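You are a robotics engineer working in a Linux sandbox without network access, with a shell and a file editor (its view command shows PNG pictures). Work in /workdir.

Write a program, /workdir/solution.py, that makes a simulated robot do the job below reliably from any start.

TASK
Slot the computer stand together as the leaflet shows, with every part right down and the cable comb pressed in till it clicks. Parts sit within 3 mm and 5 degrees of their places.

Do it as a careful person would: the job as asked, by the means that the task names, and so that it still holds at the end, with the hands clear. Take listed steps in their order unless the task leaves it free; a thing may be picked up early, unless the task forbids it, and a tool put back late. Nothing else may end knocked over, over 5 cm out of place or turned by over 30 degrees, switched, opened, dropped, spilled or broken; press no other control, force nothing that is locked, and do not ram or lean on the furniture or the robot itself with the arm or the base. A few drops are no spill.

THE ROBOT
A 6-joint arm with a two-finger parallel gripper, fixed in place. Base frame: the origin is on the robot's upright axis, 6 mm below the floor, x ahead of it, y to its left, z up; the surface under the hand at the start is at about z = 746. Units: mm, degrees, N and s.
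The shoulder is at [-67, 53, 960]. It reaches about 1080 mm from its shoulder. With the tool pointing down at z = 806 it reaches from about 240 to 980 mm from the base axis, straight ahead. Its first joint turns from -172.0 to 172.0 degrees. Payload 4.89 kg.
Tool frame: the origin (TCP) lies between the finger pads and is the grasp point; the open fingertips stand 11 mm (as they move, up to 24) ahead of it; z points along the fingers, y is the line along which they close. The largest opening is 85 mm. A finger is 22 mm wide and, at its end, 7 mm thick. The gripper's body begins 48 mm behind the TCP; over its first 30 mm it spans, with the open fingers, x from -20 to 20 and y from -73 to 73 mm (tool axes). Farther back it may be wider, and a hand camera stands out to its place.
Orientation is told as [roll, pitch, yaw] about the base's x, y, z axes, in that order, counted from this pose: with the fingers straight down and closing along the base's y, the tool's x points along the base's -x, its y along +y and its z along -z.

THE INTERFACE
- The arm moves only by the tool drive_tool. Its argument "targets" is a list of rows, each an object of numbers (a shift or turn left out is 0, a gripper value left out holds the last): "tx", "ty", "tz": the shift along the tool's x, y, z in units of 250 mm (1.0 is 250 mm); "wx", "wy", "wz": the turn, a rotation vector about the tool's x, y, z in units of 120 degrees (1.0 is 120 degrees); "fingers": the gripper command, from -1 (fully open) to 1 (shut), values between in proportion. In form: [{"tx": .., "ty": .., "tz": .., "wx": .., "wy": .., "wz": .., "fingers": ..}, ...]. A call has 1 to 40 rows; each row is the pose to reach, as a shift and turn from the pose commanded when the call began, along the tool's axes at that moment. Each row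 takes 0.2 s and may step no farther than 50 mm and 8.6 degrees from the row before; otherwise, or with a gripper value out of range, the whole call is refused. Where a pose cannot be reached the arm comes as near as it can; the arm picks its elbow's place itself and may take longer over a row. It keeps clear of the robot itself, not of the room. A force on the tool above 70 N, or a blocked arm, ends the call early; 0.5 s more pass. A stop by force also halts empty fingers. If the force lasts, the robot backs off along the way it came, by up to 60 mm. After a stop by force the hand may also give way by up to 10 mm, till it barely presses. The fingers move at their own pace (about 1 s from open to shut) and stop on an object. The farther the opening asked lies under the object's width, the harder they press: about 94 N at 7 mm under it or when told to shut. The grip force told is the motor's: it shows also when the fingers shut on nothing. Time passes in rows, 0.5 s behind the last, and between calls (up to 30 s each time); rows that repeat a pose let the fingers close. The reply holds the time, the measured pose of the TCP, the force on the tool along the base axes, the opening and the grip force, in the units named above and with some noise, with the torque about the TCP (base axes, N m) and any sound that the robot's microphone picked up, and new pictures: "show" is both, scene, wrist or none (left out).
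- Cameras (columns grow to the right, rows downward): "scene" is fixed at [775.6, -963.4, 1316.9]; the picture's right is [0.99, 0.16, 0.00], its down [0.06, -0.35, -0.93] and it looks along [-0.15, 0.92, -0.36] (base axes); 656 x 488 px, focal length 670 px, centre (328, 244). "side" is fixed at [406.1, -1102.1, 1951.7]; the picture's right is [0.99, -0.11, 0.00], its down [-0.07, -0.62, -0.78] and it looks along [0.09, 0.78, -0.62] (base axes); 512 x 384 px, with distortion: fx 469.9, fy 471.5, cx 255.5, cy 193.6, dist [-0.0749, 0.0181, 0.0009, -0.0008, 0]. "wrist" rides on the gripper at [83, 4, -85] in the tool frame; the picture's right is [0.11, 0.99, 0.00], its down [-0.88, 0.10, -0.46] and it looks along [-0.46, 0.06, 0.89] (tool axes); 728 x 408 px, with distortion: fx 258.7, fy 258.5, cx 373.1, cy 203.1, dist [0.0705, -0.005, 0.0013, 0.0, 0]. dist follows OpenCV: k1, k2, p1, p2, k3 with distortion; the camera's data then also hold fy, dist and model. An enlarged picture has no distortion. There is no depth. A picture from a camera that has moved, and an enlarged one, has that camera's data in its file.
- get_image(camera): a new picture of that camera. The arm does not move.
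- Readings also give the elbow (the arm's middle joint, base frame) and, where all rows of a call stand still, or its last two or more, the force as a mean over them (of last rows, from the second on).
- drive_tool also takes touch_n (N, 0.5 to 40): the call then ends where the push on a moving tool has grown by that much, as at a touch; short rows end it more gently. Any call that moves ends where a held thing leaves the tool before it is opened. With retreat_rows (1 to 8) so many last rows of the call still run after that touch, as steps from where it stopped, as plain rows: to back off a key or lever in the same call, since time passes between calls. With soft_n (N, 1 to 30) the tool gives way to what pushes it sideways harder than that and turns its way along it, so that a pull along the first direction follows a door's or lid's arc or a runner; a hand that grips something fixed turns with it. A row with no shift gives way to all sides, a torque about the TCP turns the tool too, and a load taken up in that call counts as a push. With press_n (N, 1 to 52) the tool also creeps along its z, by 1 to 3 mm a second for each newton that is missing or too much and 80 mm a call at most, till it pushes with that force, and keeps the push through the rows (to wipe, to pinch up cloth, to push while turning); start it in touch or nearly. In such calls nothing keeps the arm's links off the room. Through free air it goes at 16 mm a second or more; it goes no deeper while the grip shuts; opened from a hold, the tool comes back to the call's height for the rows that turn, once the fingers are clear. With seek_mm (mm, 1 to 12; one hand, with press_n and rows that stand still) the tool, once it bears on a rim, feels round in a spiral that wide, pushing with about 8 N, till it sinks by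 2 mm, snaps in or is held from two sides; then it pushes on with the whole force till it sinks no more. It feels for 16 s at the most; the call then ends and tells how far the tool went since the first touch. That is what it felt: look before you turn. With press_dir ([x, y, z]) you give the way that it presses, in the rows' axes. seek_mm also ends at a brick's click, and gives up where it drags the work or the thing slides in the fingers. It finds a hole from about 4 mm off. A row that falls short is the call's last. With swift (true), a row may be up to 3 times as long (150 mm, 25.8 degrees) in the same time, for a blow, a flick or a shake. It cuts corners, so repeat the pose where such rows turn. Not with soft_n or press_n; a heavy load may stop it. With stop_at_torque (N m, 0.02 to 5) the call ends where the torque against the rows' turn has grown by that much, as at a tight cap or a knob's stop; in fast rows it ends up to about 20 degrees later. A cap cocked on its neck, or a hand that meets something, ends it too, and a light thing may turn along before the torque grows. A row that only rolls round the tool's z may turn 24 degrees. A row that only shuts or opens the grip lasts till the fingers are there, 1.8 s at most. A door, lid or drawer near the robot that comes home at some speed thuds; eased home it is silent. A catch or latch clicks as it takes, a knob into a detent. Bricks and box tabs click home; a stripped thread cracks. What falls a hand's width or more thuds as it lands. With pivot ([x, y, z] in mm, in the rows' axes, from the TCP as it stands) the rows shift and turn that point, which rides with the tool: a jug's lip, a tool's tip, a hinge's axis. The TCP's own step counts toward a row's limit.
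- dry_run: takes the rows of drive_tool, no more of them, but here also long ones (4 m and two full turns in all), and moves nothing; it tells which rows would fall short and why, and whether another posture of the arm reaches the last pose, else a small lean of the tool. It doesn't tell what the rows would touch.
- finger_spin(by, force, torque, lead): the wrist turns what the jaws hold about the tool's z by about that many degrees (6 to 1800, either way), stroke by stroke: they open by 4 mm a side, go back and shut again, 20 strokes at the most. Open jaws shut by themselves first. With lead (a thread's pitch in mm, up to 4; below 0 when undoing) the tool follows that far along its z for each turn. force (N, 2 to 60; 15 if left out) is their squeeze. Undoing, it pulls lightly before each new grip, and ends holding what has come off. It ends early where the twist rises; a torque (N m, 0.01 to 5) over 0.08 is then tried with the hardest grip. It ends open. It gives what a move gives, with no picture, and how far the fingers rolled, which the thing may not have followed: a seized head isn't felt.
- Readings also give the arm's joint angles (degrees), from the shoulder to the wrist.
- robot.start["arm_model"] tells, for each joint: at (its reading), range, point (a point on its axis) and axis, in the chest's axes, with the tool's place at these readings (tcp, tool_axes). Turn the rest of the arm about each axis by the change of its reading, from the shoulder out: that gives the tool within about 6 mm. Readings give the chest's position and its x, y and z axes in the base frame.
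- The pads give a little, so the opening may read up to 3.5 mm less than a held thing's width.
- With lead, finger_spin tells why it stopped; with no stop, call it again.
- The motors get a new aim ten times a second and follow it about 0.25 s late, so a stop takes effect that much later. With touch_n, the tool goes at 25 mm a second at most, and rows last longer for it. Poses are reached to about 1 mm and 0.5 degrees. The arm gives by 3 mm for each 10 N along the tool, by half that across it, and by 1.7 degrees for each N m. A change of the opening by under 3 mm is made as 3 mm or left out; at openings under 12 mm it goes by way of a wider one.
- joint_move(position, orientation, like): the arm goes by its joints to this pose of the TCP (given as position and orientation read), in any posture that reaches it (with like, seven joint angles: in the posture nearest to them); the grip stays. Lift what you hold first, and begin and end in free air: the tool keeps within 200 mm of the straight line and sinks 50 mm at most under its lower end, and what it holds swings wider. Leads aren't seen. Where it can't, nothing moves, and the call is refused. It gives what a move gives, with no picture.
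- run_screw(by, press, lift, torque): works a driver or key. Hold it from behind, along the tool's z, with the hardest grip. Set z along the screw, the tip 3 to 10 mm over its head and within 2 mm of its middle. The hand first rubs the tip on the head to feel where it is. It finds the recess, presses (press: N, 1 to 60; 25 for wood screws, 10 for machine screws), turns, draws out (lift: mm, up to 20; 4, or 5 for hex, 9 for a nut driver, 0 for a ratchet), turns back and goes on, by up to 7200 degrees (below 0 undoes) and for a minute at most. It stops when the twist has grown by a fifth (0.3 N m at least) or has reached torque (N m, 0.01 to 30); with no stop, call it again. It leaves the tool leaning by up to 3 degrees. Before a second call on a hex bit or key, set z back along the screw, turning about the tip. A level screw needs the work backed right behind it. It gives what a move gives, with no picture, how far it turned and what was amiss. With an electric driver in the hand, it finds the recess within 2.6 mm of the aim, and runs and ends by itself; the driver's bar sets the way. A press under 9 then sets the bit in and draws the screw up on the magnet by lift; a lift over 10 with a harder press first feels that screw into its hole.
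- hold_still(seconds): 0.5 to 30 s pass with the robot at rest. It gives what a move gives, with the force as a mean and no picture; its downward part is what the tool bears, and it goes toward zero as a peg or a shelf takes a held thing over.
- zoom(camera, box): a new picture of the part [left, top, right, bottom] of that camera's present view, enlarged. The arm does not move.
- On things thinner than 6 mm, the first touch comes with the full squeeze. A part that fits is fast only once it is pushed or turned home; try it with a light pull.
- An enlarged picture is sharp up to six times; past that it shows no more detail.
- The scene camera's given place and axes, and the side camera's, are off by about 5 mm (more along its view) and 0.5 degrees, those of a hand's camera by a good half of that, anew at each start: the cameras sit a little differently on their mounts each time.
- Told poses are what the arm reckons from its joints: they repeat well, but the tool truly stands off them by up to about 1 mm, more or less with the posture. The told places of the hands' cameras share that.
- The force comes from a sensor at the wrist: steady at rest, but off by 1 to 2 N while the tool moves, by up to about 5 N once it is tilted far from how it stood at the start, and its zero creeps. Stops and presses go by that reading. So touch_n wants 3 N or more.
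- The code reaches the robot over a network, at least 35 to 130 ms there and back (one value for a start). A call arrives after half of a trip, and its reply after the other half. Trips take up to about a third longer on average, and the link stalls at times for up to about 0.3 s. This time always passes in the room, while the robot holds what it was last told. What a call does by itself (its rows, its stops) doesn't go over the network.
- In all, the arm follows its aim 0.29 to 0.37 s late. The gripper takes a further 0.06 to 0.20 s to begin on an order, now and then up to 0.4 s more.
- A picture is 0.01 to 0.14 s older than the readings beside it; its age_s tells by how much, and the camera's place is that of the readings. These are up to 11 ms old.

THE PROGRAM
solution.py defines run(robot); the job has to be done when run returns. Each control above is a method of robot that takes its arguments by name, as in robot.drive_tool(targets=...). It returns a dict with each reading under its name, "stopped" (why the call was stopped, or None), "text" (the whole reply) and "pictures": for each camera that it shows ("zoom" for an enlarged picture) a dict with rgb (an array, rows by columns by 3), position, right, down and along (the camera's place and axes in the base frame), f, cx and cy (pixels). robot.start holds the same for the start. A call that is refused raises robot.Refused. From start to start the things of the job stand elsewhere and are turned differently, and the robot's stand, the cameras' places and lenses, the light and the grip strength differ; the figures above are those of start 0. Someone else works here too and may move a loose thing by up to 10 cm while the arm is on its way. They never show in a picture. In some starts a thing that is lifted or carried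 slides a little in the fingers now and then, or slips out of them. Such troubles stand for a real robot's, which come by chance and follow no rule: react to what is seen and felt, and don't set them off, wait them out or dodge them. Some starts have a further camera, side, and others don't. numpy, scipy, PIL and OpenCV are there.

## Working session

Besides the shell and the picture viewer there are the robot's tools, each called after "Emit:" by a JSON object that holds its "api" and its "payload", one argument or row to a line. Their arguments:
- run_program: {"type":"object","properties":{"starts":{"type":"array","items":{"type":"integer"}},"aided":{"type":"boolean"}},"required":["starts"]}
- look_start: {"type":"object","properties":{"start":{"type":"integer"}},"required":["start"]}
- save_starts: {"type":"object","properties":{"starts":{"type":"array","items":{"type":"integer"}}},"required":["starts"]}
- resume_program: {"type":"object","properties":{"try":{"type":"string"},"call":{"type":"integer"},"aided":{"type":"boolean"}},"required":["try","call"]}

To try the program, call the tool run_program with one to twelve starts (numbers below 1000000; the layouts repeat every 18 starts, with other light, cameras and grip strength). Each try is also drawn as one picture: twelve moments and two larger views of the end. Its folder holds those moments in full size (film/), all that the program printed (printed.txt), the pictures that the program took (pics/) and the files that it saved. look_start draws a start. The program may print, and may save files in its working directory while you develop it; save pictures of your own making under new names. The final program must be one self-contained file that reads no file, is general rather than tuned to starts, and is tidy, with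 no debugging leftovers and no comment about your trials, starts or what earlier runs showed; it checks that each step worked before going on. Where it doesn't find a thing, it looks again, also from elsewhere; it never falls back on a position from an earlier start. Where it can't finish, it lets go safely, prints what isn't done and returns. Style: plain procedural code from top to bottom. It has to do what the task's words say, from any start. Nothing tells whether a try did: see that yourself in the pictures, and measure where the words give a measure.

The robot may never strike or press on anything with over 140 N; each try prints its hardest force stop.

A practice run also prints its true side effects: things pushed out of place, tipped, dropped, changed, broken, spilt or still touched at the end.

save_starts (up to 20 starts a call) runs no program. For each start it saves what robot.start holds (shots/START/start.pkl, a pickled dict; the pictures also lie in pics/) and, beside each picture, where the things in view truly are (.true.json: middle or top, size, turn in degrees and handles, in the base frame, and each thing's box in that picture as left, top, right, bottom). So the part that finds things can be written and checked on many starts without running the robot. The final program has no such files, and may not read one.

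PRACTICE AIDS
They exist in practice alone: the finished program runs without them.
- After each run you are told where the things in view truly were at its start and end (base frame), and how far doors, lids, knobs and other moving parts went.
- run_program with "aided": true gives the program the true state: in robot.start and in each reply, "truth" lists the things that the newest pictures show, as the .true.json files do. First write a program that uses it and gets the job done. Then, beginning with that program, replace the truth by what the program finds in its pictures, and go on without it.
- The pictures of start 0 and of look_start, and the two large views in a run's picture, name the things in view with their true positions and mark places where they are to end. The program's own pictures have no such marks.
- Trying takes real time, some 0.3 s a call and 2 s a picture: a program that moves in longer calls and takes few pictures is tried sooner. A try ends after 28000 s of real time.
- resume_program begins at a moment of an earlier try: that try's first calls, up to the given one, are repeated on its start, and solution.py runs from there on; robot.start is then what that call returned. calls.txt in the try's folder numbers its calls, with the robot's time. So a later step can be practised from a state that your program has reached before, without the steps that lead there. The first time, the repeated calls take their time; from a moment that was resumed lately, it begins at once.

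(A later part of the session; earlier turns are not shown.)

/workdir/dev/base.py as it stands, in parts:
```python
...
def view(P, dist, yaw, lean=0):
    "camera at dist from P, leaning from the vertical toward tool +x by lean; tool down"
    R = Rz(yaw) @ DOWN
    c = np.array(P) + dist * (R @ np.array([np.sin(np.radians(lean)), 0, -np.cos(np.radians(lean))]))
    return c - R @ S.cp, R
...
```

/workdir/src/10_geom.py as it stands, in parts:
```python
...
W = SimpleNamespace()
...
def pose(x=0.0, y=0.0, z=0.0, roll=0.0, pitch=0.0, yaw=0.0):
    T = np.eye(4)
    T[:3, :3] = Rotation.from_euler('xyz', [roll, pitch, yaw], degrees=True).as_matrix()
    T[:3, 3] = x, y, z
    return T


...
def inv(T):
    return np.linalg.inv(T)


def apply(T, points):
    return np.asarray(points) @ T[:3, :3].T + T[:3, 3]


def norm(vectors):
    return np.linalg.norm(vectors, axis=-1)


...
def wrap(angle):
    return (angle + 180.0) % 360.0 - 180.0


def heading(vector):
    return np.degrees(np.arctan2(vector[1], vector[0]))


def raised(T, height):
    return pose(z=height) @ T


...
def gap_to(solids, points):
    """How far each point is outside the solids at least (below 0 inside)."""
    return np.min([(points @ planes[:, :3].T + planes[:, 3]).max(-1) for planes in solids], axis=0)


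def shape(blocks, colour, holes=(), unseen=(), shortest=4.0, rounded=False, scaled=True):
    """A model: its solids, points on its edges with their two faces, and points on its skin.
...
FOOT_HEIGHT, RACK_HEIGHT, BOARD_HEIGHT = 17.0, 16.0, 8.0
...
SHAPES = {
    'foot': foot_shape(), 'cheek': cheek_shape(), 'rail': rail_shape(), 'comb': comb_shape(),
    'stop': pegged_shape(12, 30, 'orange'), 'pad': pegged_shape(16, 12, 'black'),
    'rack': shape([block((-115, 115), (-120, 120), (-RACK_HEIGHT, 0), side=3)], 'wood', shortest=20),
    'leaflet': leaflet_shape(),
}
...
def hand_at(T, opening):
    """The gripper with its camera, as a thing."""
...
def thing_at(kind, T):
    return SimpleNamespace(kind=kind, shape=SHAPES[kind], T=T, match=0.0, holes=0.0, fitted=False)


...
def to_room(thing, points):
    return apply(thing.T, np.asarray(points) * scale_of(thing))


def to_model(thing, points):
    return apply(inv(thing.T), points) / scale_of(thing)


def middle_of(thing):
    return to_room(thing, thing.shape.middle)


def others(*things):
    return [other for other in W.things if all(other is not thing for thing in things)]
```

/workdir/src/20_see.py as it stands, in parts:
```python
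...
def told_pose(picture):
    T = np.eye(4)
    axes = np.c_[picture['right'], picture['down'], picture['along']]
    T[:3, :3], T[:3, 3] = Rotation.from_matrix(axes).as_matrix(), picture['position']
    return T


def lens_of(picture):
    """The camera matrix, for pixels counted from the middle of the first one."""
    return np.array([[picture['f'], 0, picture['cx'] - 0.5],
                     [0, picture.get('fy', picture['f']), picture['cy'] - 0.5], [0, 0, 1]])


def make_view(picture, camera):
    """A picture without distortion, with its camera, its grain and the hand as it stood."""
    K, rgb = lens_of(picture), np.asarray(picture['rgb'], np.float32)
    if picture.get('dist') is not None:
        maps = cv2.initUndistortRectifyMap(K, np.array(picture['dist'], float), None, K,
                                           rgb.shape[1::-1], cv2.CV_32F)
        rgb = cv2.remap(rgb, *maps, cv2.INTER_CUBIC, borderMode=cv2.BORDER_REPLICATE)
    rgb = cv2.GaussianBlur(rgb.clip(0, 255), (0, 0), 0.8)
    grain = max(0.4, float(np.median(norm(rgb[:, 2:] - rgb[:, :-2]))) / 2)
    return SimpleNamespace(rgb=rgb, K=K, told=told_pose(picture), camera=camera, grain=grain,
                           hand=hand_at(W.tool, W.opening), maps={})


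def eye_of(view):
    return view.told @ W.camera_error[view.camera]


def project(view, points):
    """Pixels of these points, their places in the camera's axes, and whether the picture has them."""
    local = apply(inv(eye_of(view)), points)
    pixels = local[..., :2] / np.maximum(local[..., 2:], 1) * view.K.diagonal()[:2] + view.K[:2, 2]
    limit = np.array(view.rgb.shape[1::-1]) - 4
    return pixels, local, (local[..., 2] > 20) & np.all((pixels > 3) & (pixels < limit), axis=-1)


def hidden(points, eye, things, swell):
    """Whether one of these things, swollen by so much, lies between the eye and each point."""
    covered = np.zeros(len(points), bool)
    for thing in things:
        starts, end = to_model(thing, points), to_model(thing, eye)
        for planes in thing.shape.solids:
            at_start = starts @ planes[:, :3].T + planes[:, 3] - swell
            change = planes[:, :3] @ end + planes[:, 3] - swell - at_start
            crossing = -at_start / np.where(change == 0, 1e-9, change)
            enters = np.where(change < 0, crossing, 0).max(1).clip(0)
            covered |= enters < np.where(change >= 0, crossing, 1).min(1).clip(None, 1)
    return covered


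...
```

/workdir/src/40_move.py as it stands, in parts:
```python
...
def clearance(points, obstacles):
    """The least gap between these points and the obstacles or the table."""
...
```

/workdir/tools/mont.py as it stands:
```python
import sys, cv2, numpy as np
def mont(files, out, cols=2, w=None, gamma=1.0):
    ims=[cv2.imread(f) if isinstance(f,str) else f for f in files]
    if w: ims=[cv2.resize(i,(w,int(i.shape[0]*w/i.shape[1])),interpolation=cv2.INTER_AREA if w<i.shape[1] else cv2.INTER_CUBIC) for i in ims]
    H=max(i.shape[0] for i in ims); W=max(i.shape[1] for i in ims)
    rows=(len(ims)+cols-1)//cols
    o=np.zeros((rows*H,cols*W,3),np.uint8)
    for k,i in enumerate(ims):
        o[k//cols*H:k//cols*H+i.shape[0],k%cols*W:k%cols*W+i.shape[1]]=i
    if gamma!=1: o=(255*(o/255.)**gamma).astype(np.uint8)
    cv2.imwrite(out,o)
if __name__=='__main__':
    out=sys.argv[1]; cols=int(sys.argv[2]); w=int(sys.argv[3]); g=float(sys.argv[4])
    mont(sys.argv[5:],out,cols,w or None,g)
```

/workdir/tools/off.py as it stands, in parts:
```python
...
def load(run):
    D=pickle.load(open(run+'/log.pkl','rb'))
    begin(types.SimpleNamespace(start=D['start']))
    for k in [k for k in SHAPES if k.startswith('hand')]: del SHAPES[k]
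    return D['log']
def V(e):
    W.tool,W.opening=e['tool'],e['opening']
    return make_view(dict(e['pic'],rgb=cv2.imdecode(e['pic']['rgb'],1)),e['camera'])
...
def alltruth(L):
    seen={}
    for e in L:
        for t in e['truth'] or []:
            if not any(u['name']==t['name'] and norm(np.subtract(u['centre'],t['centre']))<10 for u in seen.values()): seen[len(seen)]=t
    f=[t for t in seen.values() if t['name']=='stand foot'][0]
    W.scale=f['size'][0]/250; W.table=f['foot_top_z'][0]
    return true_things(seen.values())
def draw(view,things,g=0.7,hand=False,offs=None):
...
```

View /workdir/v/a.png

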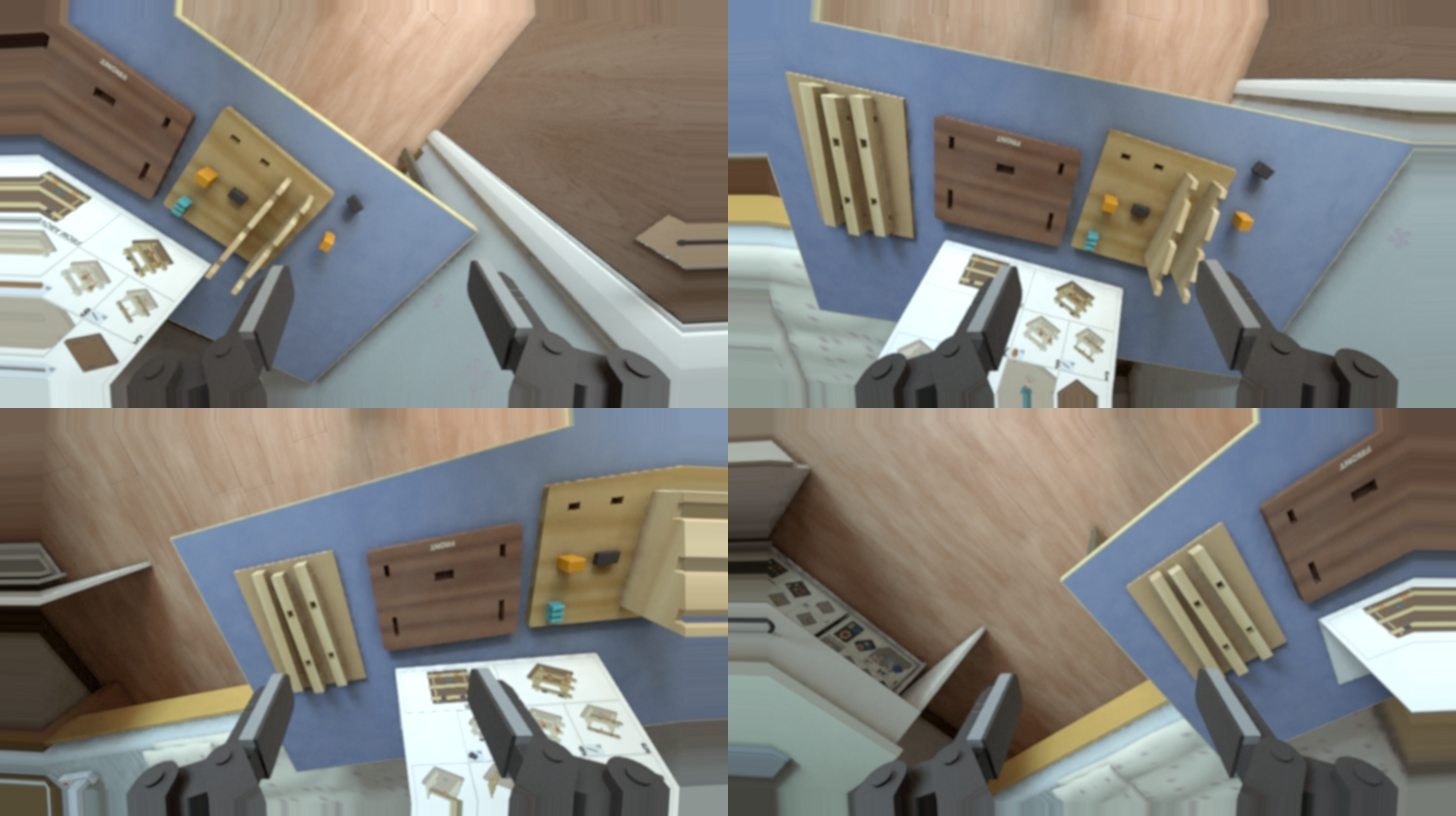

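View /workdir/start0/pics/000_scene.png

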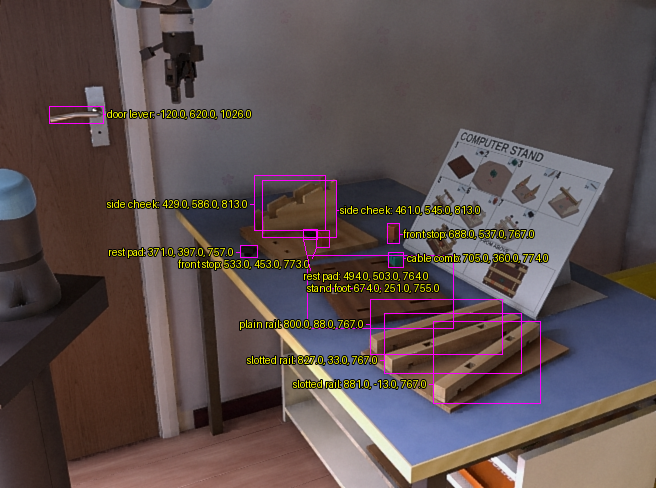

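```bash
cd /workdir && cat > tools/t_col.py <<'EOF'
exec(open('/workdir/tools/off.py').read())
import colorsys
def paint(view,t,shrink=0):
    m=np.zeros(view.rgb.shape[:2],np.uint8)
    for h in t.shape.hulls:
        px,loc,ok=project(view,to_room(t,h.points))
        if (loc[:,2]>5).all(): cv2.fillConvexPoly(m,cv2.convexHull(px.round().astype(np.int32)),1)
    return m
rows=[]
for run in sorted(glob.glob('runs/009*')+glob.glob('runs/01[01]*')):
    L=load(run); E=[e for e in L if e['tag'] in('high','mid')]
    things=alltruth(E); W.camera_error=dict([e for e in L if e['tag']=='mid'][0]['state']['err'])
    acc={}; tiles={}
    for e in E:
        v=V(e); eye=eye_of(v)[:3,3]
        for t in things:
            M=middle_of(t); px,loc,ok=project(v,M[None])
            if not ok[0] or abs(px[0,0]-364)>280 or hidden(M[None]+[0,0,10],eye,[o for o in things if o is not t]+[v.hand],3)[0]: continue
            m=cv2.erode(paint(v,t),np.ones((3,3),np.uint8))>0
            if m.sum()>10:
                acc.setdefault(t.kind,[]).append(np.median(v.rgb[m],0))
                if t.kind in('pad','stop') and t.T[2,3]<W.table+13:
                    ring=cv2.dilate(m.astype(np.uint8),np.ones((41,41),np.uint8))>0
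                    acc.setdefault('table',[]).append(np.median(v.rgb[ring],0))
    s=run[9:].ljust(8)
    for k in ('table','comb','pad','stop','foot','rack','rail','cheek','leaflet'):
        c=np.median(acc[k],0) if k in acc else np.ones(3); h,sa,va=colorsys.rgb_to_hsv(*c)
        s+=f' {k[:3]} {h*360:3.0f} {sa:.2f} {va:3.0f}|'
    print(s)
EOF
python3 tools/t_col.py
```

```text
start0   tab 217 0.15  52| com 168 0.62  63| pad  26 0.36  18| sto  17 0.67  86| foo  26 0.56  61| rac   0 0.00   1| rai  37 0.38 116| che  34 0.55  66| lea 128 0.04 108|
start14  tab  61 0.11  52| com 171 0.63  85| pad  27 0.23  27| sto  20 0.75 118| foo  25 0.56  70| rac   0 0.00   1| rai  41 0.43 145| che  36 0.52  82| lea  39 0.14 155|
start1   tab 211 0.25  53| com 185 0.58  63| pad  25 0.23  23| sto  22 0.75 118| foo  31 0.57  52| rac   0 0.00   1| rai  44 0.37 113| che  32 0.43  92| lea 189 0.04 141|
start3   tab 226 0.08  72| com 168 0.58  63| pad  26 0.30  34| sto  20 0.77 120| foo  30 0.54  90| rac   0 0.00   1| rai  42 0.41 175| che  33 0.57 101| lea   0 0.00   1|
start10  tab 188 0.18  83| com 166 0.59  83| pad  14 0.24  36| sto  31 0.84 153| foo  25 0.42  71| rac   0 0.00   1| rai  38 0.30 151| che  38 0.36 112| lea 203 0.03 201|
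start12  tab 206 0.35  96| com 185 0.55  80| pad 340 0.09  26| sto  24 0.68 126| foo  24 0.43  76| rac   0 0.00   1| rai  46 0.30 131| che  34 0.44  85| lea   0 0.00   1|
start13  tab 206 0.15  89| com 169 0.62  74| pad  12 0.26  29| sto  29 0.90 139| foo  29 0.68  74| rac   0 0.00   1| rai  39 0.50 123| che  35 0.68 112| lea  41 0.09 169|
start15  tab 205 0.39 100| com 190 0.66 112| pad 350 0.19  33| sto  21 0.75 169| foo  18 0.45  79| rac   0 0.00   1| rai  33 0.38 161| che  23 0.46 105| lea 233 0.06 223|
start17  tab 216 0.09  66| com 189 0.53  81| pad  14 0.29  31| sto  32 0.89 128| foo  27 0.61  70| rac   0 0.00   1| rai  36 0.38 122| che  32 0.54  95| lea  10 0.11 139|
start2   tab 215 0.36  80| com 183 0.63  63| pad  30 0.37  23| sto  31 0.90 120| foo  26 0.52  71| rac   0 0.00   1| rai  45 0.40 139| che  36 0.54  73| lea  66 0.05 149|
start4   tab 225 0.28  67| com 189 0.61  71| pad 359 0.14  20| sto  23 0.72 105| foo  23 0.56  56| rac   0 0.00   1| rai  37 0.39 117| che  25 0.49  57| lea   0 0.00   1|
start5   tab 179 0.15  82| com 186 0.62 102| pad  32 0.27  41| sto  35 0.93 152| foo  23 0.52  92| rac   0 0.00   1| rai  43 0.45 192| che  47 0.56 146| lea   0 0.00   1|
start6   tab 224 0.26  80| com 182 0.57  64| pad   7 0.26  29| sto  24 0.82 135| foo  17 0.55  69| rac   0 0.00   1| rai  38 0.50 112| che  26 0.44 104| lea   0 0.00   1|
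start7   tab 214 0.27  99| com 179 0.54  90| pad  31 0.15  29| sto  35 0.85 128| foo  24 0.44  67| rac   0 0.00   1| rai  52 0.30 131| che  42 0.42 107| lea 170 0.08 188|
start8   tab 183 0.14  74| com 182 0.57  78| pad  21 0.35  33| sto  27 0.94 123| foo  20 0.60  77| rac   0 0.00   1| rai  29 0.44 140| che  33 0.63  92| lea  18 0.10 156|
start9   tab 225 0.32  92| com 180 0.58  71| pad 336 0.16  26| sto  29 0.88 118| foo  21 0.53  55| rac   0 0.00   1| rai  37 0.46 125| che  32 0.48  86| lea   0 0.00   1|
```

```bash
cd /workdir && python3 - <<'EOF'
import re
s=open('src/20_see.py').read()
old=s[s.index("def make_view"):s.index("def eye_of")]
new='''def make_view(picture, camera):
    """A picture without distortion, with its camera, its grain and the hand as it stood."""
    K, rgb = lens_of(picture), np.asarray(picture['rgb'], np.float32)
    filled = np.ones(rgb.shape[:2], np.uint8)
    if picture.get('dist') is not None:
        maps = cv2.initUndistortRectifyMap(K, np.array(picture['dist'], float), None, K,
                                           rgb.shape[1::-1], cv2.CV_32F)
        rgb = cv2.remap(rgb, *maps, cv2.INTER_CUBIC, borderMode=cv2.BORDER_REPLICATE)
        filled = cv2.remap(filled, *maps, cv2.INTER_NEAREST)
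    filled = cv2.erode(filled, np.ones((9, 9), np.uint8), borderValue=0)
    rgb = cv2.GaussianBlur(rgb.clip(0, 255), (0, 0), 0.8)
    grain = max(0.4, float(np.median(norm(rgb[:, 2:] - rgb[:, :-2]))) / 2)
    return SimpleNamespace(rgb=rgb, filled=filled, K=K, told=told_pose(picture), camera=camera, grain=grain,
                           hand=hand_at(W.tool, W.opening), edges=None)


'''
s=s.replace(old,new)
old=s[s.index("def project"):s.index("def hidden")]
new='''def pixel_index(view, pixels):
    """Rows and columns of these pixels, kept inside the picture."""
    return tuple((pixels[..., 1 - k].clip(0, view.filled.shape[k] - 1) + 0.5).astype(int) for k in (0, 1))


def project(view, points):
    """Pixels of these points, their places in the camera's axes, and whether the picture has them."""
    local = apply(inv(eye_of(view)), points)
    pixels = local[..., :2] / np.maximum(local[..., 2:], 1) * view.K.diagonal()[:2] + view.K[:2, 2]
    return pixels, local, (local[..., 2] > 20) & (view.filled[pixel_index(view, pixels)] > 0)


'''
s=s.replace(old,new)
open('src/20_see.py','w').write(s)
EOF
cat > src/30_find.py <<'EOF'
# ---------------------------------------------------------------- searching pictures for a thing

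DIRECTIONS = 12


def edge_distances(view):
    """For each direction, the pixels to the nearest edge that runs that way; -1 where nothing is seen."""
    if view.edges is None:
        level = np.log(view.rgb + 15 + 10 * view.grain)
        dx, dy = (cv2.Sobel(level, cv2.CV_32F, k, 1 - k, scale=125) for k in (1, 0))
        edges = cv2.Canny(dx.astype(np.int16), dy.astype(np.int16), 22, 40, L2gradient=True) > 0
        rise = np.arctan2(2 * np.sum(dx * dy, axis=2), np.sum(dx * dx - dy * dy, axis=2)) / 2
        seen = view.filled.copy()
        if view.camera == 'wrist':
            for hull in view.hand.shape.hulls[:7]:
                outline = cv2.convexHull(project(view, to_room(view.hand, hull.points))[0].astype(np.int32))
                cv2.drawContours(cv2.fillConvexPoly(seen, outline, 0), [outline], 0, 0, 7)
        maps = []
        for direction in np.arange(DIRECTIONS) * np.pi / DIRECTIONS:
            runs = edges & (np.abs(np.cos(rise - direction)) < 0.27)
            distance = cv2.distanceTransform((~runs).astype(np.uint8), cv2.DIST_L2, 3)
            maps.append(np.where(seen, distance, -1))
        view.edges = np.array(maps, np.float16)
    return view.edges


def tint(view, colour):
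    """How much of this colour each pixel has; about 0 where there is none, and 1 or more on the thing."""
    r, g, b = np.log((view.rgb + 8) / (np.percentile(view.rgb[::4, ::4], 70) + 8)).transpose(2, 0, 1)
    if colour == 'wood':
        return (5 * (r - b - 0.1)).clip(0, 1)
    if colour == 'white':
        return (2.5 * np.minimum(r, b)).clip(0, 1)
    if colour == 'orange':
        return (2 * (1.4 * r - b - 0.65)).clip(0, 3)
    if colour == 'teal':
        return (2.5 * (g - r - 0.2)).clip(0, 3)
    return (-1.5 * (np.maximum(np.maximum(r, g), b) + 0.2)).clip(0, 3)


def rests_of(model):
    """The poses in which a model lies still on the plane z = 0, with its middle over the origin."""
    planes = np.unique(ConvexHull(np.concatenate([h.points for h in model.hulls])).equations.round(5), axis=0)
    centre = np.average([hull.points.mean(0) for hull in model.hulls], 0, [h.volume for h in model.hulls])
    rests = []
    for *down, offset in planes:
        T = pose(z=-offset, roll=heading((-down[2], -down[1])), pitch=np.degrees(np.arcsin(down[0])))
        ring = apply(T, centre) * [1, 1, 0] + np.array(list(product((-2, 2), (-2, 2), [0])))
        if gap_to([planes], apply(inv(T), ring)).max() < 0.01:
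            rests.append(pose(*-apply(T, model.middle)[:2]) @ T)
    return rests


def coarse_scores(model, turns, middles, sights, tolerance, count):
    """How well the model's edges and colour show at each pose, given by its scaled axes and its middle."""
    chosen = np.flatnonzero(~model.hole)
    chosen = chosen[np.linspace(0, len(chosen) - 1, count).astype(int)]
    offsets, along = model.points[chosen] - model.middle, model.along[chosen]
    total, contrast, weight = np.zeros((3, len(middles)))
    for view, colour, blockers in sights:
        eye, lens = eye_of(view), view.K.diagonal()[:2].astype(np.float32)
        centres, local, there = project(view, middles)
        there[there] = ~hidden(middles[there], eye[:3, 3], blockers, 0)
        axes = (eye[:3, :3].T @ turns[there]).astype(np.float32).swapaxes(1, 2)
        points = offsets.astype(np.float32) @ axes + local[there, None].astype(np.float32)
        runs = along.astype(np.float32) @ axes
        depth = np.maximum(points[..., 2], 20)
        slopes = points[..., :2] / depth[..., None]
        pixels = slopes * lens + view.K[:2, 2].astype(np.float32)
        runs = runs[..., :2] - slopes * runs[..., 2:]
        direction = np.rint(np.arctan2(runs[..., 1], runs[..., 0]) * (DIRECTIONS / np.pi)).astype(int)
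        distance = edge_distances(view)[(direction % DIRECTIONS, *pixel_index(view, pixels))]
        toward = -np.einsum('nij,nj->ni', axes, local[there])
        front1, front2 = (toward @ face[chosen].T > np.sum(offsets * face[chosen], axis=1)
                          for face in (model.face1, model.face2))
        shown = (front1 ^ front2 if model.rounded else front1 | front2) & (distance >= 0)
        near = shown * (300 / norm(local[there, None])) ** 2
        total[there] += np.sum(near / (1 + (distance / (0.7 + tolerance * lens[0] / depth)) ** 2), axis=1)
        weight[there] += near.sum(1)
        if model.rounded:
            inner, outer = (colour[pixel_index(view, pixels + part * (pixels - centres[there, None]))]
                            for part in (-0.35, 0.35))
            contrast[there] += np.sum(near * (inner - outer), axis=1)
    weight += 0.1 * count
    return total / weight * (np.tanh(1.5 * contrast / weight) if model.rounded else 1)


def search(kind, views, centre, radius, lies, count=1, scales=None):
    """The likeliest poses for a thing of this kind within the radius, as things with a score and a scale.

    Lies are its possible poses over the origin, at scale 1 and counted from the table.
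    """
    model, random = SHAPES[kind], np.random.default_rng(0)
    step = np.clip(model.radius / 20, 4, 12)
    blockers = [thing for thing in others(W.held) if thing.kind not in ('foot', 'rack')]
    sights = [(view, tint(view, model.colour), blockers) for view in views]
    grid = np.array(list(product(*[np.arange(-radius, radius, step)] * 2, [0.0])))
    grid = grid[norm(grid) < radius] + [*centre[:2], W.table]
    heights = np.array([apply(T, model.middle)[2] for T in lies]) * W.scale
    seeds = []
    for level in np.unique(np.round(heights / 8)):
        places, total, weight = grid + [0, 0, 8 * level], 0.0, 0.3
        for view, colour, _ in sights:
            pixels, _, there = project(view, places)
            there &= edge_distances(view)[(0, *pixel_index(view, pixels))] >= 0
            total, weight = total + there * colour[pixel_index(view, pixels)].clip(0, 1.5), weight + there
        likely = np.flatnonzero(total / weight > 0.25)
        for thing in others(W.held):
            likely = likely[gap_to(thing.shape.solids, to_model(thing, places[likely])) > 2]
        for lie in np.flatnonzero(np.round(heights / 8) == level):
            seeds.append(np.c_[grid[likely] + [0, 0, heights[lie]], [lie] * len(likely), (total / weight)[likely]])
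    seeds = np.concatenate(seeds)
    if not len(seeds):
        return []
    size = min(60000, int(len(seeds) * model.radius / 2))
    seeds = random.choice(seeds, size, p=seeds[:, 4] ** 3 / np.sum(seeds[:, 4] ** 3))
    # A guess: its middle, yaw, scale and lie.
    guesses = np.c_[seeds[:, :3], random.uniform(0, 360, size), random.uniform(*scales or (W.scale,) * 2, size),
                    seeds[:, 3]]
    spread = np.array([1, 1, 1 if scales else 0.2, 80 / model.radius, 0.008 if scales else 0, 0])
    for tolerance, points, cells in ((step, 40, 600), (0.7 * step, 80, 200), (0.5 * step, 120, 80),
                                     (0.3 * step, 160, 40), (0.2 * step, 160, 40)):
        yaws = Rotation.from_rotvec(guesses[:, 3:4] * [0, 0, 1], degrees=True).as_matrix()
        turns = yaws @ np.array(lies)[guesses[:, 5].astype(int), :3, :3]
        scores = np.concatenate([
            coarse_scores(model, turns[part] * guesses[part, 4, None, None], guesses[part, :3], sights, tolerance,
                          points) for part in np.array_split(np.arange(len(guesses)), len(guesses) // 3000 + 1)])
        order = np.argsort(-scores)
        cell = np.round(guesses[order][:, [0, 1, 3, 5]] / [3 * step, 3 * step, 30, 1])
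        kept = order[np.sort(np.unique(cell, axis=0, return_index=True)[1])[:cells]]
        best, children = guesses[kept], np.repeat(guesses[kept], int(300 / cells ** 0.5), axis=0)
        guesses = np.r_[best, children + random.normal(size=children.shape) * spread * tolerance]
    found = []
    for guess, turn, score in zip(best, turns[kept], scores[kept]):
        thing = thing_at(kind, pose(*guess[:3] - guess[4] * turn @ model.middle))
        thing.T[:3, :3], thing.scale, thing.score = turn, guess[4], score
        core = to_room(thing, model.middle + 0.5 * (model.skin[::5] - model.middle))
        if len(found) < count and clearance(core, others(W.held) + found) > -3:
            found.append(thing)
    return found


def usual_lies(kind):
    """How a thing stands when it has been laid out for the job."""
    heights = {'foot': [FOOT_HEIGHT], 'rack': [RACK_HEIGHT], 'leaflet': [0], 'cheek': [RACK_HEIGHT],
               'rail': [BOARD_HEIGHT + 24], 'comb': [0, RACK_HEIGHT]}.get(kind, [10, RACK_HEIGHT, RACK_HEIGHT + 10])
    return [pose(z=height) for height in heights]


def all_lies(kind):
    rests = [T for T in rests_of(SHAPES[kind]) if kind == 'cheek' or min(T[2, :2]) > -0.01]
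    return usual_lies(kind) + [raised(T, height) for T in rests for height in (0, BOARD_HEIGHT, RACK_HEIGHT)]


EOF
cat > tools/t_find.py <<'EOF'
exec(open('/workdir/tools/off.py').read())
def cmp(t,truth):
    c=[u for u in truth if u.kind==t.kind]
    if not c: return '?'
    u=min(c,key=lambda u:norm(middle_of(u)-middle_of(t)))
    d=middle_of(t)-middle_of(u); dy=wrap(heading(t.T[:,0])-heading(u.T[:,0]))
    if t.kind not in('cheek','leaflet'): dy=wrap(2*dy)/2
    bad='!!' if norm(d)>(25 if t.kind=='leaflet' else 7) or abs(dy)>12 else ''
    return f'{t.score:.2f}({norm(d):.0f},{dy:.0f}){bad}'
for run in sys.argv[1:]:
    L=load(run); E=[e for e in L if e['tag'] in('high','mid')]
    truth=alltruth(E); s,tab=W.scale,W.table
    high=[V(e) for e in E if e['tag']=='high']; mid=[V(e) for e in E if e['tag']=='mid']
    W.scale,W.table=1.0,742.
    t0=time.time()
    c=np.mean([v.told[:3,3] for v in high],0)*1.3
    f=search('foot',high,c,450,usual_lies('foot'),3,(.9,1.1))
    out=run[9:]+' foot '
    for t in f: W.scale=t.scale; out+=cmp(t,truth)+f' s{t.scale-s:+.2f} '
    out+=f'{time.time()-t0:.0f}s'
    W.scale,W.table=s,tab; W.camera_error=dict([e for e in L if e['tag']=='mid'][0]['state']['err'])
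    W.things=[t for t in truth if t.kind=='foot']; c=W.things[0].T[:3,3]
    for k,n,vs in (('leaflet',1,high),('rack',1,high+mid),('cheek',2,mid),('rail',3,mid),('stop',2,mid),('comb',1,mid),('pad',2,mid)):
        t0=time.time(); f=search(k,vs,c,650,usual_lies(k),n+1)
        out+=f' |{k} '+' '.join(cmp(t,truth) for t in f[:n])+(f' next {f[n].score:.2f}' if len(f)>n else '')+f' {time.time()-t0:.0f}s'
        W.things+=f[:n]
    print(out,flush=True)
EOF
python3 - <<'EOF'
exec(open('/workdir/tools/off.py').read())
for k in ('stop','pad','comb','rail','cheek'):
    print(k,[ (T[2,:3].round(2).tolist(), round(T[2,3],1)) for T in rests_of(SHAPES[k])])
EOF
export OMP_NUM_THREADS=1; python3 tools/t_find.py runs/011_start7 & python3 tools/t_find.py runs/009_start0; wait
```

```text
stop [([1.0, -0.0, -0.0], np.float64(12.0)), ([0.0, 1.0, 0.0], np.float64(10.0)), ([0.0, 0.0, 1.0], np.float64(10.0)), ([0.0, -0.0, -1.0], np.float64(30.0)), ([0.0, -1.0, 0.0], np.float64(10.0)), ([-1.0, 0.0, 0.0], np.float64(12.0))]
pad [([1.0, 0.0, 0.0], np.float64(16.0)), ([0.77, 0.0, 0.64], np.float64(11.5)), ([0.0, 1.0, 0.0], np.float64(10.0)), ([0.0, 0.89, 0.46], np.float64(8.3)), ([0.0, 0.0, 1.0], np.float64(10.0)), ([0.0, -0.0, -1.0], np.float64(12.0)), ([0.0, -0.89, 0.46], np.float64(8.3)), ([0.0, -1.0, 0.0], np.float64(10.0)), ([-0.77, 0.0, 0.64], np.float64(11.5)), ([-1.0, -0.0, -0.0], np.float64(16.0))]
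comb [([1.0, 0.0, 0.0], np.float64(16.0)), ([0.0, 1.0, 0.0], np.float64(9.0)), ([0.0, 0.0, 1.0], np.float64(0.0)), ([0.0, -0.0, -1.0], np.float64(20.0)), ([0.0, -1.0, 0.0], np.float64(9.0)), ([-1.0, 0.0, 0.0], np.float64(16.0))]
rail [([1.0, 0.0, 0.0], np.float64(130.0)), ([0.0, 1.0, 0.0], np.float64(10.0)), ([0.0, 0.0, 1.0], np.float64(24.0)), ([0.0, 0.0, -1.0], np.float64(0.0)), ([0.0, -1.0, 0.0], np.float64(10.0)), ([-1.0, 0.0, 0.0], np.float64(130.0))]
cheek [([0.32, -0.0, -0.95], np.float64(71.0)), ([0.0, 1.0, 0.0], np.float64(4.5)), ([0.0, 0.0, 1.0], np.float64(11.0)), ([0.0, -1.0, 0.0], np.float64(4.5)), ([-1.0, 0.0, 0.0], np.float64(92.0))]
start7 foot 0.69(6,1) s+0.00 0.59(292,-3)!! s-0.13 0.46(240,89)!! s-0.07 2s |leaflet 0.43(200,-89)!! next 0.38 1s |rack 0.78(2,0) next 0.49 3s |cheek 0.67(2,-0) 0.59(3,-1) 2s |rail 0.68(3,-0) 0.63(2,0) 0.63(2,0) next 0.50 3s |stop 0.57(2,3) 0.55(3,-2) 3s |comb 0.56(1,-1) 2s |pad 0.33(2,1) 0.29(9,2)!! next 0.24 4s
start0 foot 0.69(2,-0) s-0.00 0.62(308,-78)!! s-0.03 0.56(279,-71)!! s-0.06 1s |leaflet 0.47(831,-78)!! next 0.44 1s |rack 0.75(3,-0) 4s |cheek 0.67(1,-1) 0.65(1,-1) next 0.50 2s |rail 0.72(3,-1) 0.71(3,0) 0.65(3,-0) 3s |stop 0.44(2,-2) 0.37(2,2) 5s |comb 0.65(3,-2) 2s |pad 0.39(11,1)!! 0.27(390,35)!! next 0.27 6s
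```

```bash
cd /workdir && cat > tools/t_x.py <<'EOF'
exec(open('/workdir/tools/off.py').read())
ims=[]
for run in ('runs/011_start7','runs/009_start0'):
    L=load(run); E=[e for e in L if e['tag'] in('high','mid')]
    truth=alltruth(E)
    lf=[t for t in truth if t.kind=='leaflet']
    print([ {k:t[k] for k in ('centre','size','yaw')} for e in E[:3] for t in e['truth'] if 'leaflet' in t['name']][:1])
    for e in E[1:3]: ims.append(draw(V(e),lf))
mont(ims,'v/a.png',2,600)
EOF
python3 tools/t_x.py
```

```text
[]
[]
```

View /workdir/v/a.png

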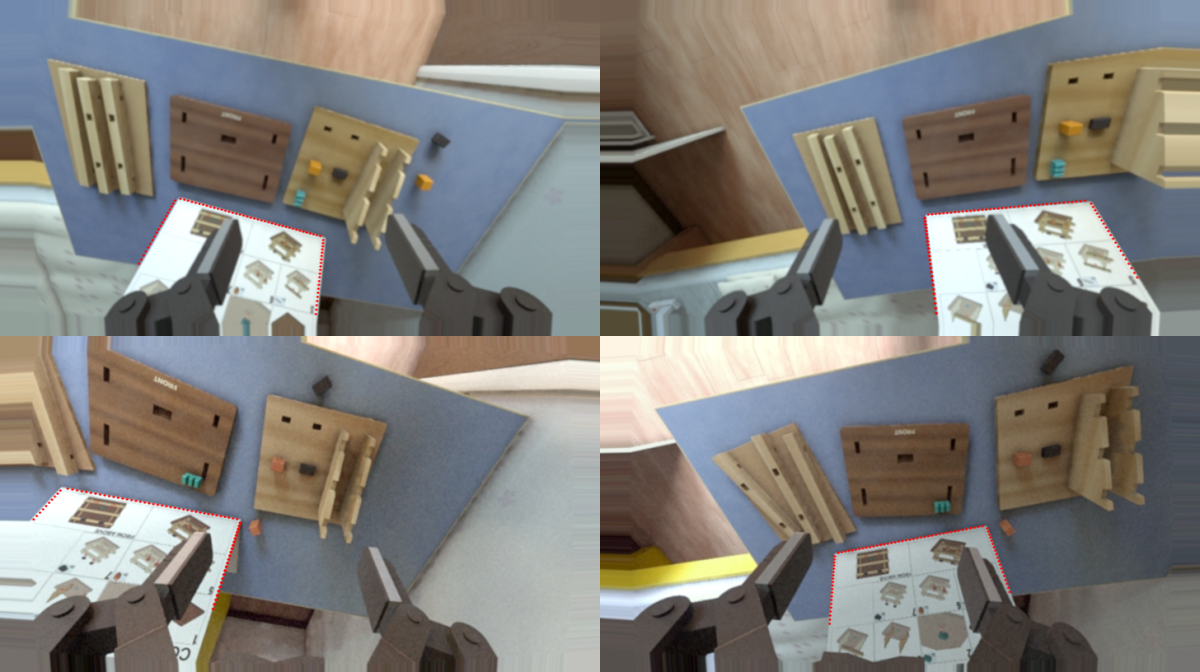

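```bash
cd /workdir && python3 - <<'EOF'
s=open('src/30_find.py').read()
old=s[s.index("def coarse_scores"):s.index("def search")]
new='''def coarse_scores(model, turns, middles, sights, tolerance, count):
    """How well the model's edges and colour show at each pose, given by its scaled axes and its middle."""
    chosen = np.flatnonzero(~model.hole)
    chosen = chosen[np.linspace(0, len(chosen) - 1, count).astype(int)]
    offsets, along = model.points[chosen] - model.middle, model.along[chosen]
    total, contrast, weight = np.zeros((3, len(middles)))
    for view, colour, blockers in sights:
        eye, lens, centre = eye_of(view), np.float32(view.K.diagonal()[:2]), np.float32(view.K[:2, 2])
        local = np.float32(apply(inv(eye), middles))
        there = np.all(np.abs(local[:, :2]) < local[:, 2:] * centre / lens + 0.7 * model.radius, axis=1)
        there[there] = ~hidden(middles[there], eye[:3, 3], blockers, 0)
        axes, local = np.float32(eye[:3, :3].T @ turns[there]).swapaxes(1, 2), local[there, None]
        spokes, runs = np.float32(offsets) @ axes, np.float32(along) @ axes
        depth = np.maximum((local + spokes)[..., 2:], 20)
        slopes = (local + spokes)[..., :2] / depth
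        runs, spokes = (lens * (way[..., :2] - slopes * way[..., 2:]) / depth for way in (runs, spokes))
        pixels = slopes * lens + centre
        direction = np.rint(np.arctan2(runs[..., 1], runs[..., 0]) * (DIRECTIONS / np.pi)).astype(int)
        distance = edge_distances(view)[(direction % DIRECTIONS, *pixel_index(view, pixels))]
        front1, front2 = (-np.sum(axes * local, axis=2) @ face[chosen].T > np.sum(offsets * face[chosen], axis=1)
                          for face in (model.face1, model.face2))
        shown = (front1 ^ front2 if model.rounded else front1 | front2) & (distance >= 0)
        near = shown * (300 / norm(local)) ** 2
        total[there] += np.sum(near / (1 + (distance / (0.7 + tolerance * lens[0] / depth[..., 0])) ** 2), axis=1)
        weight[there] += near.sum(1)
        if model.colour != 'wood':
            inner, outer = (colour[pixel_index(view, pixels + part * spokes / model.radius ** 0.5)]
                            for part in (-1.7, 1.7))
            contrast[there] += np.sum(near * (inner - outer), axis=1)
    weight += 0.1 * count
    return total / weight * (np.tanh(1.5 * contrast / weight) if model.colour != 'wood' else 1)


'''
s=s.replace(old,new)
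s=s.replace("places, total, weight = grid + [0, 0, 8 * level], 0.0, 0.3","places, total, weight = grid + [0, 0, 8 * level], 0.25 * (kind == 'leaflet'), 0.3")
s=s.replace("np.clip(model.radius / 20, 4, 12)","max(model.radius / 17, 4)")
open('src/30_find.py','w').write(s)
EOF
export OMP_NUM_THREADS=1; R=(runs/009* runs/01[01]*); python3 tools/t_find.py ${R[@]:0:8} > v/o1 & python3 tools/t_find.py ${R[@]:8} > v/o2; wait; cat v/o1 v/o2 | sed 's/ [0-9]*s / /g'
```

```text
start0 foot 0.65(306,-79)!! s-0.03 0.60(7,0) s+0.03 0.56(276,-71)!! s-0.08 |leaflet 0.25(11,0) next 0.23 |rack 0.79(3,-0) next 0.58 |cheek 0.71(1,0) 0.70(1,-1) next 0.52 |rail 0.73(2,-0) 0.71(3,-0) 0.69(3,-0) |stop 0.44(2,-2) 0.37(1,2) |comb 0.63(2,-1) |pad 0.39(12,-1)!! 0.27(390,34)!! next 0.26 7s
start14 foot 0.65(4,1) s-0.01 0.59(274,89)!! s-0.30 0.53(265,-89)!! s-0.14 |leaflet 0.30(18,4) next 0.16 |rack 0.76(5,-1) next 0.73 |cheek 0.71(5,-1) 0.70(4,-1) next 0.44 |rail 0.70(3,-0) 0.66(3,-0) 0.64(2,0) next 0.54 |stop 0.49(3,3) |comb 0.44(3,-2) next 0.31 |pad 0.28(13,3)!! 0.27(8,12)!! next 0.24 8s
start1 foot 0.51(306,6)!! s-0.04 0.49(237,-80)!! s-0.09 |leaflet 0.38(1,-0) next 0.19 |rack 0.77(3,0) next 0.48 |cheek 0.67(1,-0) 0.63(3,0) next 0.41 |rail 0.67(0,0) 0.65(2,0) 0.60(2,1) next 0.52 |stop 0.48(2,6) 0.45(2,-0) |comb 0.53(1,-2) next 0.27 |pad 0.39(2,-2) 0.25(273,-8)!! next 0.22 6s
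start3 foot 0.56(11,-0)!! s-0.01 0.55(299,-86)!! s-0.06 0.52(249,-88)!! s+0.08 |leaflet 0.42(5,1) next 0.33 |rack 0.76(1,0) next 0.55 |cheek 0.72(1,0) 0.70(1,-0) next 0.44 |rail 0.70(2,1) 0.68(1,1) 0.68(1,-0) next 0.50 |stop 0.59(3,0) 0.46(1,2) |comb 0.44(1,1) |pad 0.41(2,3) 0.28(9,-0)!! next 0.23 7s
start10 foot 0.66(5,1) s-0.01 0.61(8,0)!! s+0.03 0.61(276,-89)!! s+0.06 |leaflet 0.34(10,1) next 0.17 |rack 0.76(2,0) next 0.69 |cheek 0.71(0,0) 0.68(0,0) next 0.39 |rail 0.73(2,1) 0.70(1,0) 0.65(1,-0) next 0.52 |stop 0.60(1,1) 0.58(1,3) |comb 0.64(1,-0) |pad 0.33(1,0) 0.30(8,2)!! next 0.23 6s
start12 foot 0.68(4,-0) s-0.00 0.67(272,-5)!! s+0.11 0.58(294,34)!! s-0.04 |leaflet 0.46(6,-1) next 0.13 |rack 0.77(4,-1) next 0.59 |cheek 0.73(1,0) 0.73(1,0) next 0.39 |rail 0.71(2,0) 0.66(1,-0) 0.60(1,-0) next 0.47 |stop 0.51(1,-0) 0.33(1,-2) |comb 0.55(1,1) |pad 0.47(2,-1) 0.47(1,-1) next 0.28 7s
start13 foot 0.62(7,1)!! s+0.00 0.58(278,-7)!! s-0.14 0.55(240,81)!! s-0.27 |leaflet 0.31(17,-0) next 0.14 |rack 0.84(1,1) next 0.55 |cheek 0.77(1,0) 0.75(2,0) next 0.48 |rail 0.70(1,0) 0.70(2,-0) 0.67(1,-0) next 0.48 |stop 0.60(1,0) 0.57(1,2) |comb 0.58(2,-0) next 0.40 |pad 0.42(1,1) 0.31(140,-32)!! next 0.29 5s
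start15 foot 0.61(11,-0)!! s-0.01 0.59(298,-1)!! s-0.08 0.55(296,82)!! s-0.03 |leaflet 0.30(192,-180)!! next 0.22 |rack 0.79(2,0) next 0.50 |cheek 0.77(1,0) 0.71(1,0) next 0.36 |rail 0.72(1,0) 0.72(1,0) 0.72(1,0) |stop 0.58(1,0) 0.50(1,-2) |comb 0.64(1,1) |pad 0.33(1,-1) 0.30(11,3)!! next 0.25 6s
start17 foot 0.67(3,1) s-0.02 0.66(291,-40)!! s+0.18 0.65(277,-23)!! s-0.04 |leaflet 0.24(15,-1) next 0.23 |rack 0.79(2,-0) next 0.59 |cheek 0.72(3,-1) 0.71(1,-1) next 0.50 |rail 0.66(1,-1) 0.65(2,0) 0.62(1,0) next 0.57 |stop 0.59(1,-0) 0.58(0,-2) |comb 0.53(1,-1) |pad 0.31(1,0) 0.26(6,-4) next 0.21 7s
start2 foot 0.63(6,0) s+0.00 0.62(302,89)!! s+0.05 0.55(270,-89)!! s+0.18 |leaflet 0.37(4,-0) next 0.11 |rack 0.79(1,1) next 0.64 |cheek 0.68(1,-1) 0.68(0,0) next 0.42 |rail 0.73(1,1) 0.70(1,-1) 0.70(1,-0) |stop 0.59(1,-2) 0.57(2,1) |comb 0.53(1,-2) next 0.28 |pad 0.30(9,-2)!! 0.26(303,-6)!! next 0.26 7s
start4 foot 0.69(8,-0)!! s-0.01 0.66(264,-64)!! s-0.04 0.57(518,21)!! s+0.14 |leaflet 0.25(747,78)!! next 0.21 |rack 0.80(3,0) next 0.63 |cheek 0.72(1,0) 0.67(1,0) next 0.39 |rail 0.75(1,-0) 0.74(1,0) 0.72(1,-0) next 0.51 |stop 0.46(1,-0) 0.45(1,-4) |comb 0.61(1,-1) |pad 0.47(2,-0) 0.29(8,-3)!! next 0.26 8s
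start5 foot 0.63(279,-16)!! s+0.02 0.62(4,1) s+0.02 0.61(279,13)!! s+0.02 |leaflet 0.35(6,1) next 0.19 |rack 0.81(1,-1) next 0.65 |cheek 0.75(2,-0) 0.74(1,-0) next 0.46 |rail 0.78(1,0) 0.76(0,0) 0.72(1,-0) |stop 0.59(1,-0) 0.59(1,1) |comb 0.53(0,4) next 0.24 |pad 0.26(9,-3)!! 0.25(2,4) next 0.24 5s
start6 foot 0.65(277,-21)!! s-0.03 0.65(8,0)!! s+0.00 0.58(239,4)!! s+0.07 |leaflet 0.30(4,-1) next 0.18 |rack 0.78(3,-0) next 0.54 |cheek 0.76(2,-0) 0.70(2,-0) |rail 0.73(3,-0) 0.73(2,-0) 0.68(2,1) |stop 0.63(2,3) 0.60(1,1) |comb 0.59(2,-0) |pad 0.35(3,-2) 0.30(311,21)!! next 0.30 7s
start7 foot 0.70(12,1)!! s+0.00 0.63(274,86)!! s-0.02 0.55(253,86)!! s-0.28 |leaflet 0.30(17,-2) next 0.20 |rack 0.79(2,-0) next 0.63 |cheek 0.70(2,-0) 0.67(2,-1) next 0.36 |rail 0.70(2,-0) 0.63(3,0) 0.61(3,0) next 0.49 |stop 0.56(2,4) 0.56(2,-3) |comb 0.55(1,-2) |pad 0.33(3,1) 0.29(9,0)!! next 0.23 5s
start8 foot 0.67(6,-0) s+0.00 0.62(247,84)!! s-0.00 0.58(533,5)!! s+0.24 |leaflet 0.35(4,1) next 0.14 |rack 0.78(1,-1) next 0.68 |cheek 0.73(1,-0) 0.71(1,-0) next 0.42 |rail 0.67(2,1) 0.67(2,0) 0.66(1,1) next 0.51 |stop 0.56(1,0) 0.54(1,-4) |comb 0.55(1,2) |pad 0.41(1,1) 0.29(8,1)!! next 0.23 8s
start9 foot 0.72(7,0) s+0.00 0.64(274,84)!! s-0.04 0.51(280,-5)!! s-0.05 |leaflet 0.27(3,-0) next 0.24 |rack 0.79(3,0) next 0.59 |cheek 0.78(1,0) 0.77(1,0) next 0.42 |rail 0.75(2,1) 0.72(2,-1) 0.71(2,-1) next 0.49 |stop 0.60(2,1) 0.56(1,3) |comb 0.62(1,-0) |pad 0.42(2,0) 0.28(8,6)!! next 0.24 6s
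```

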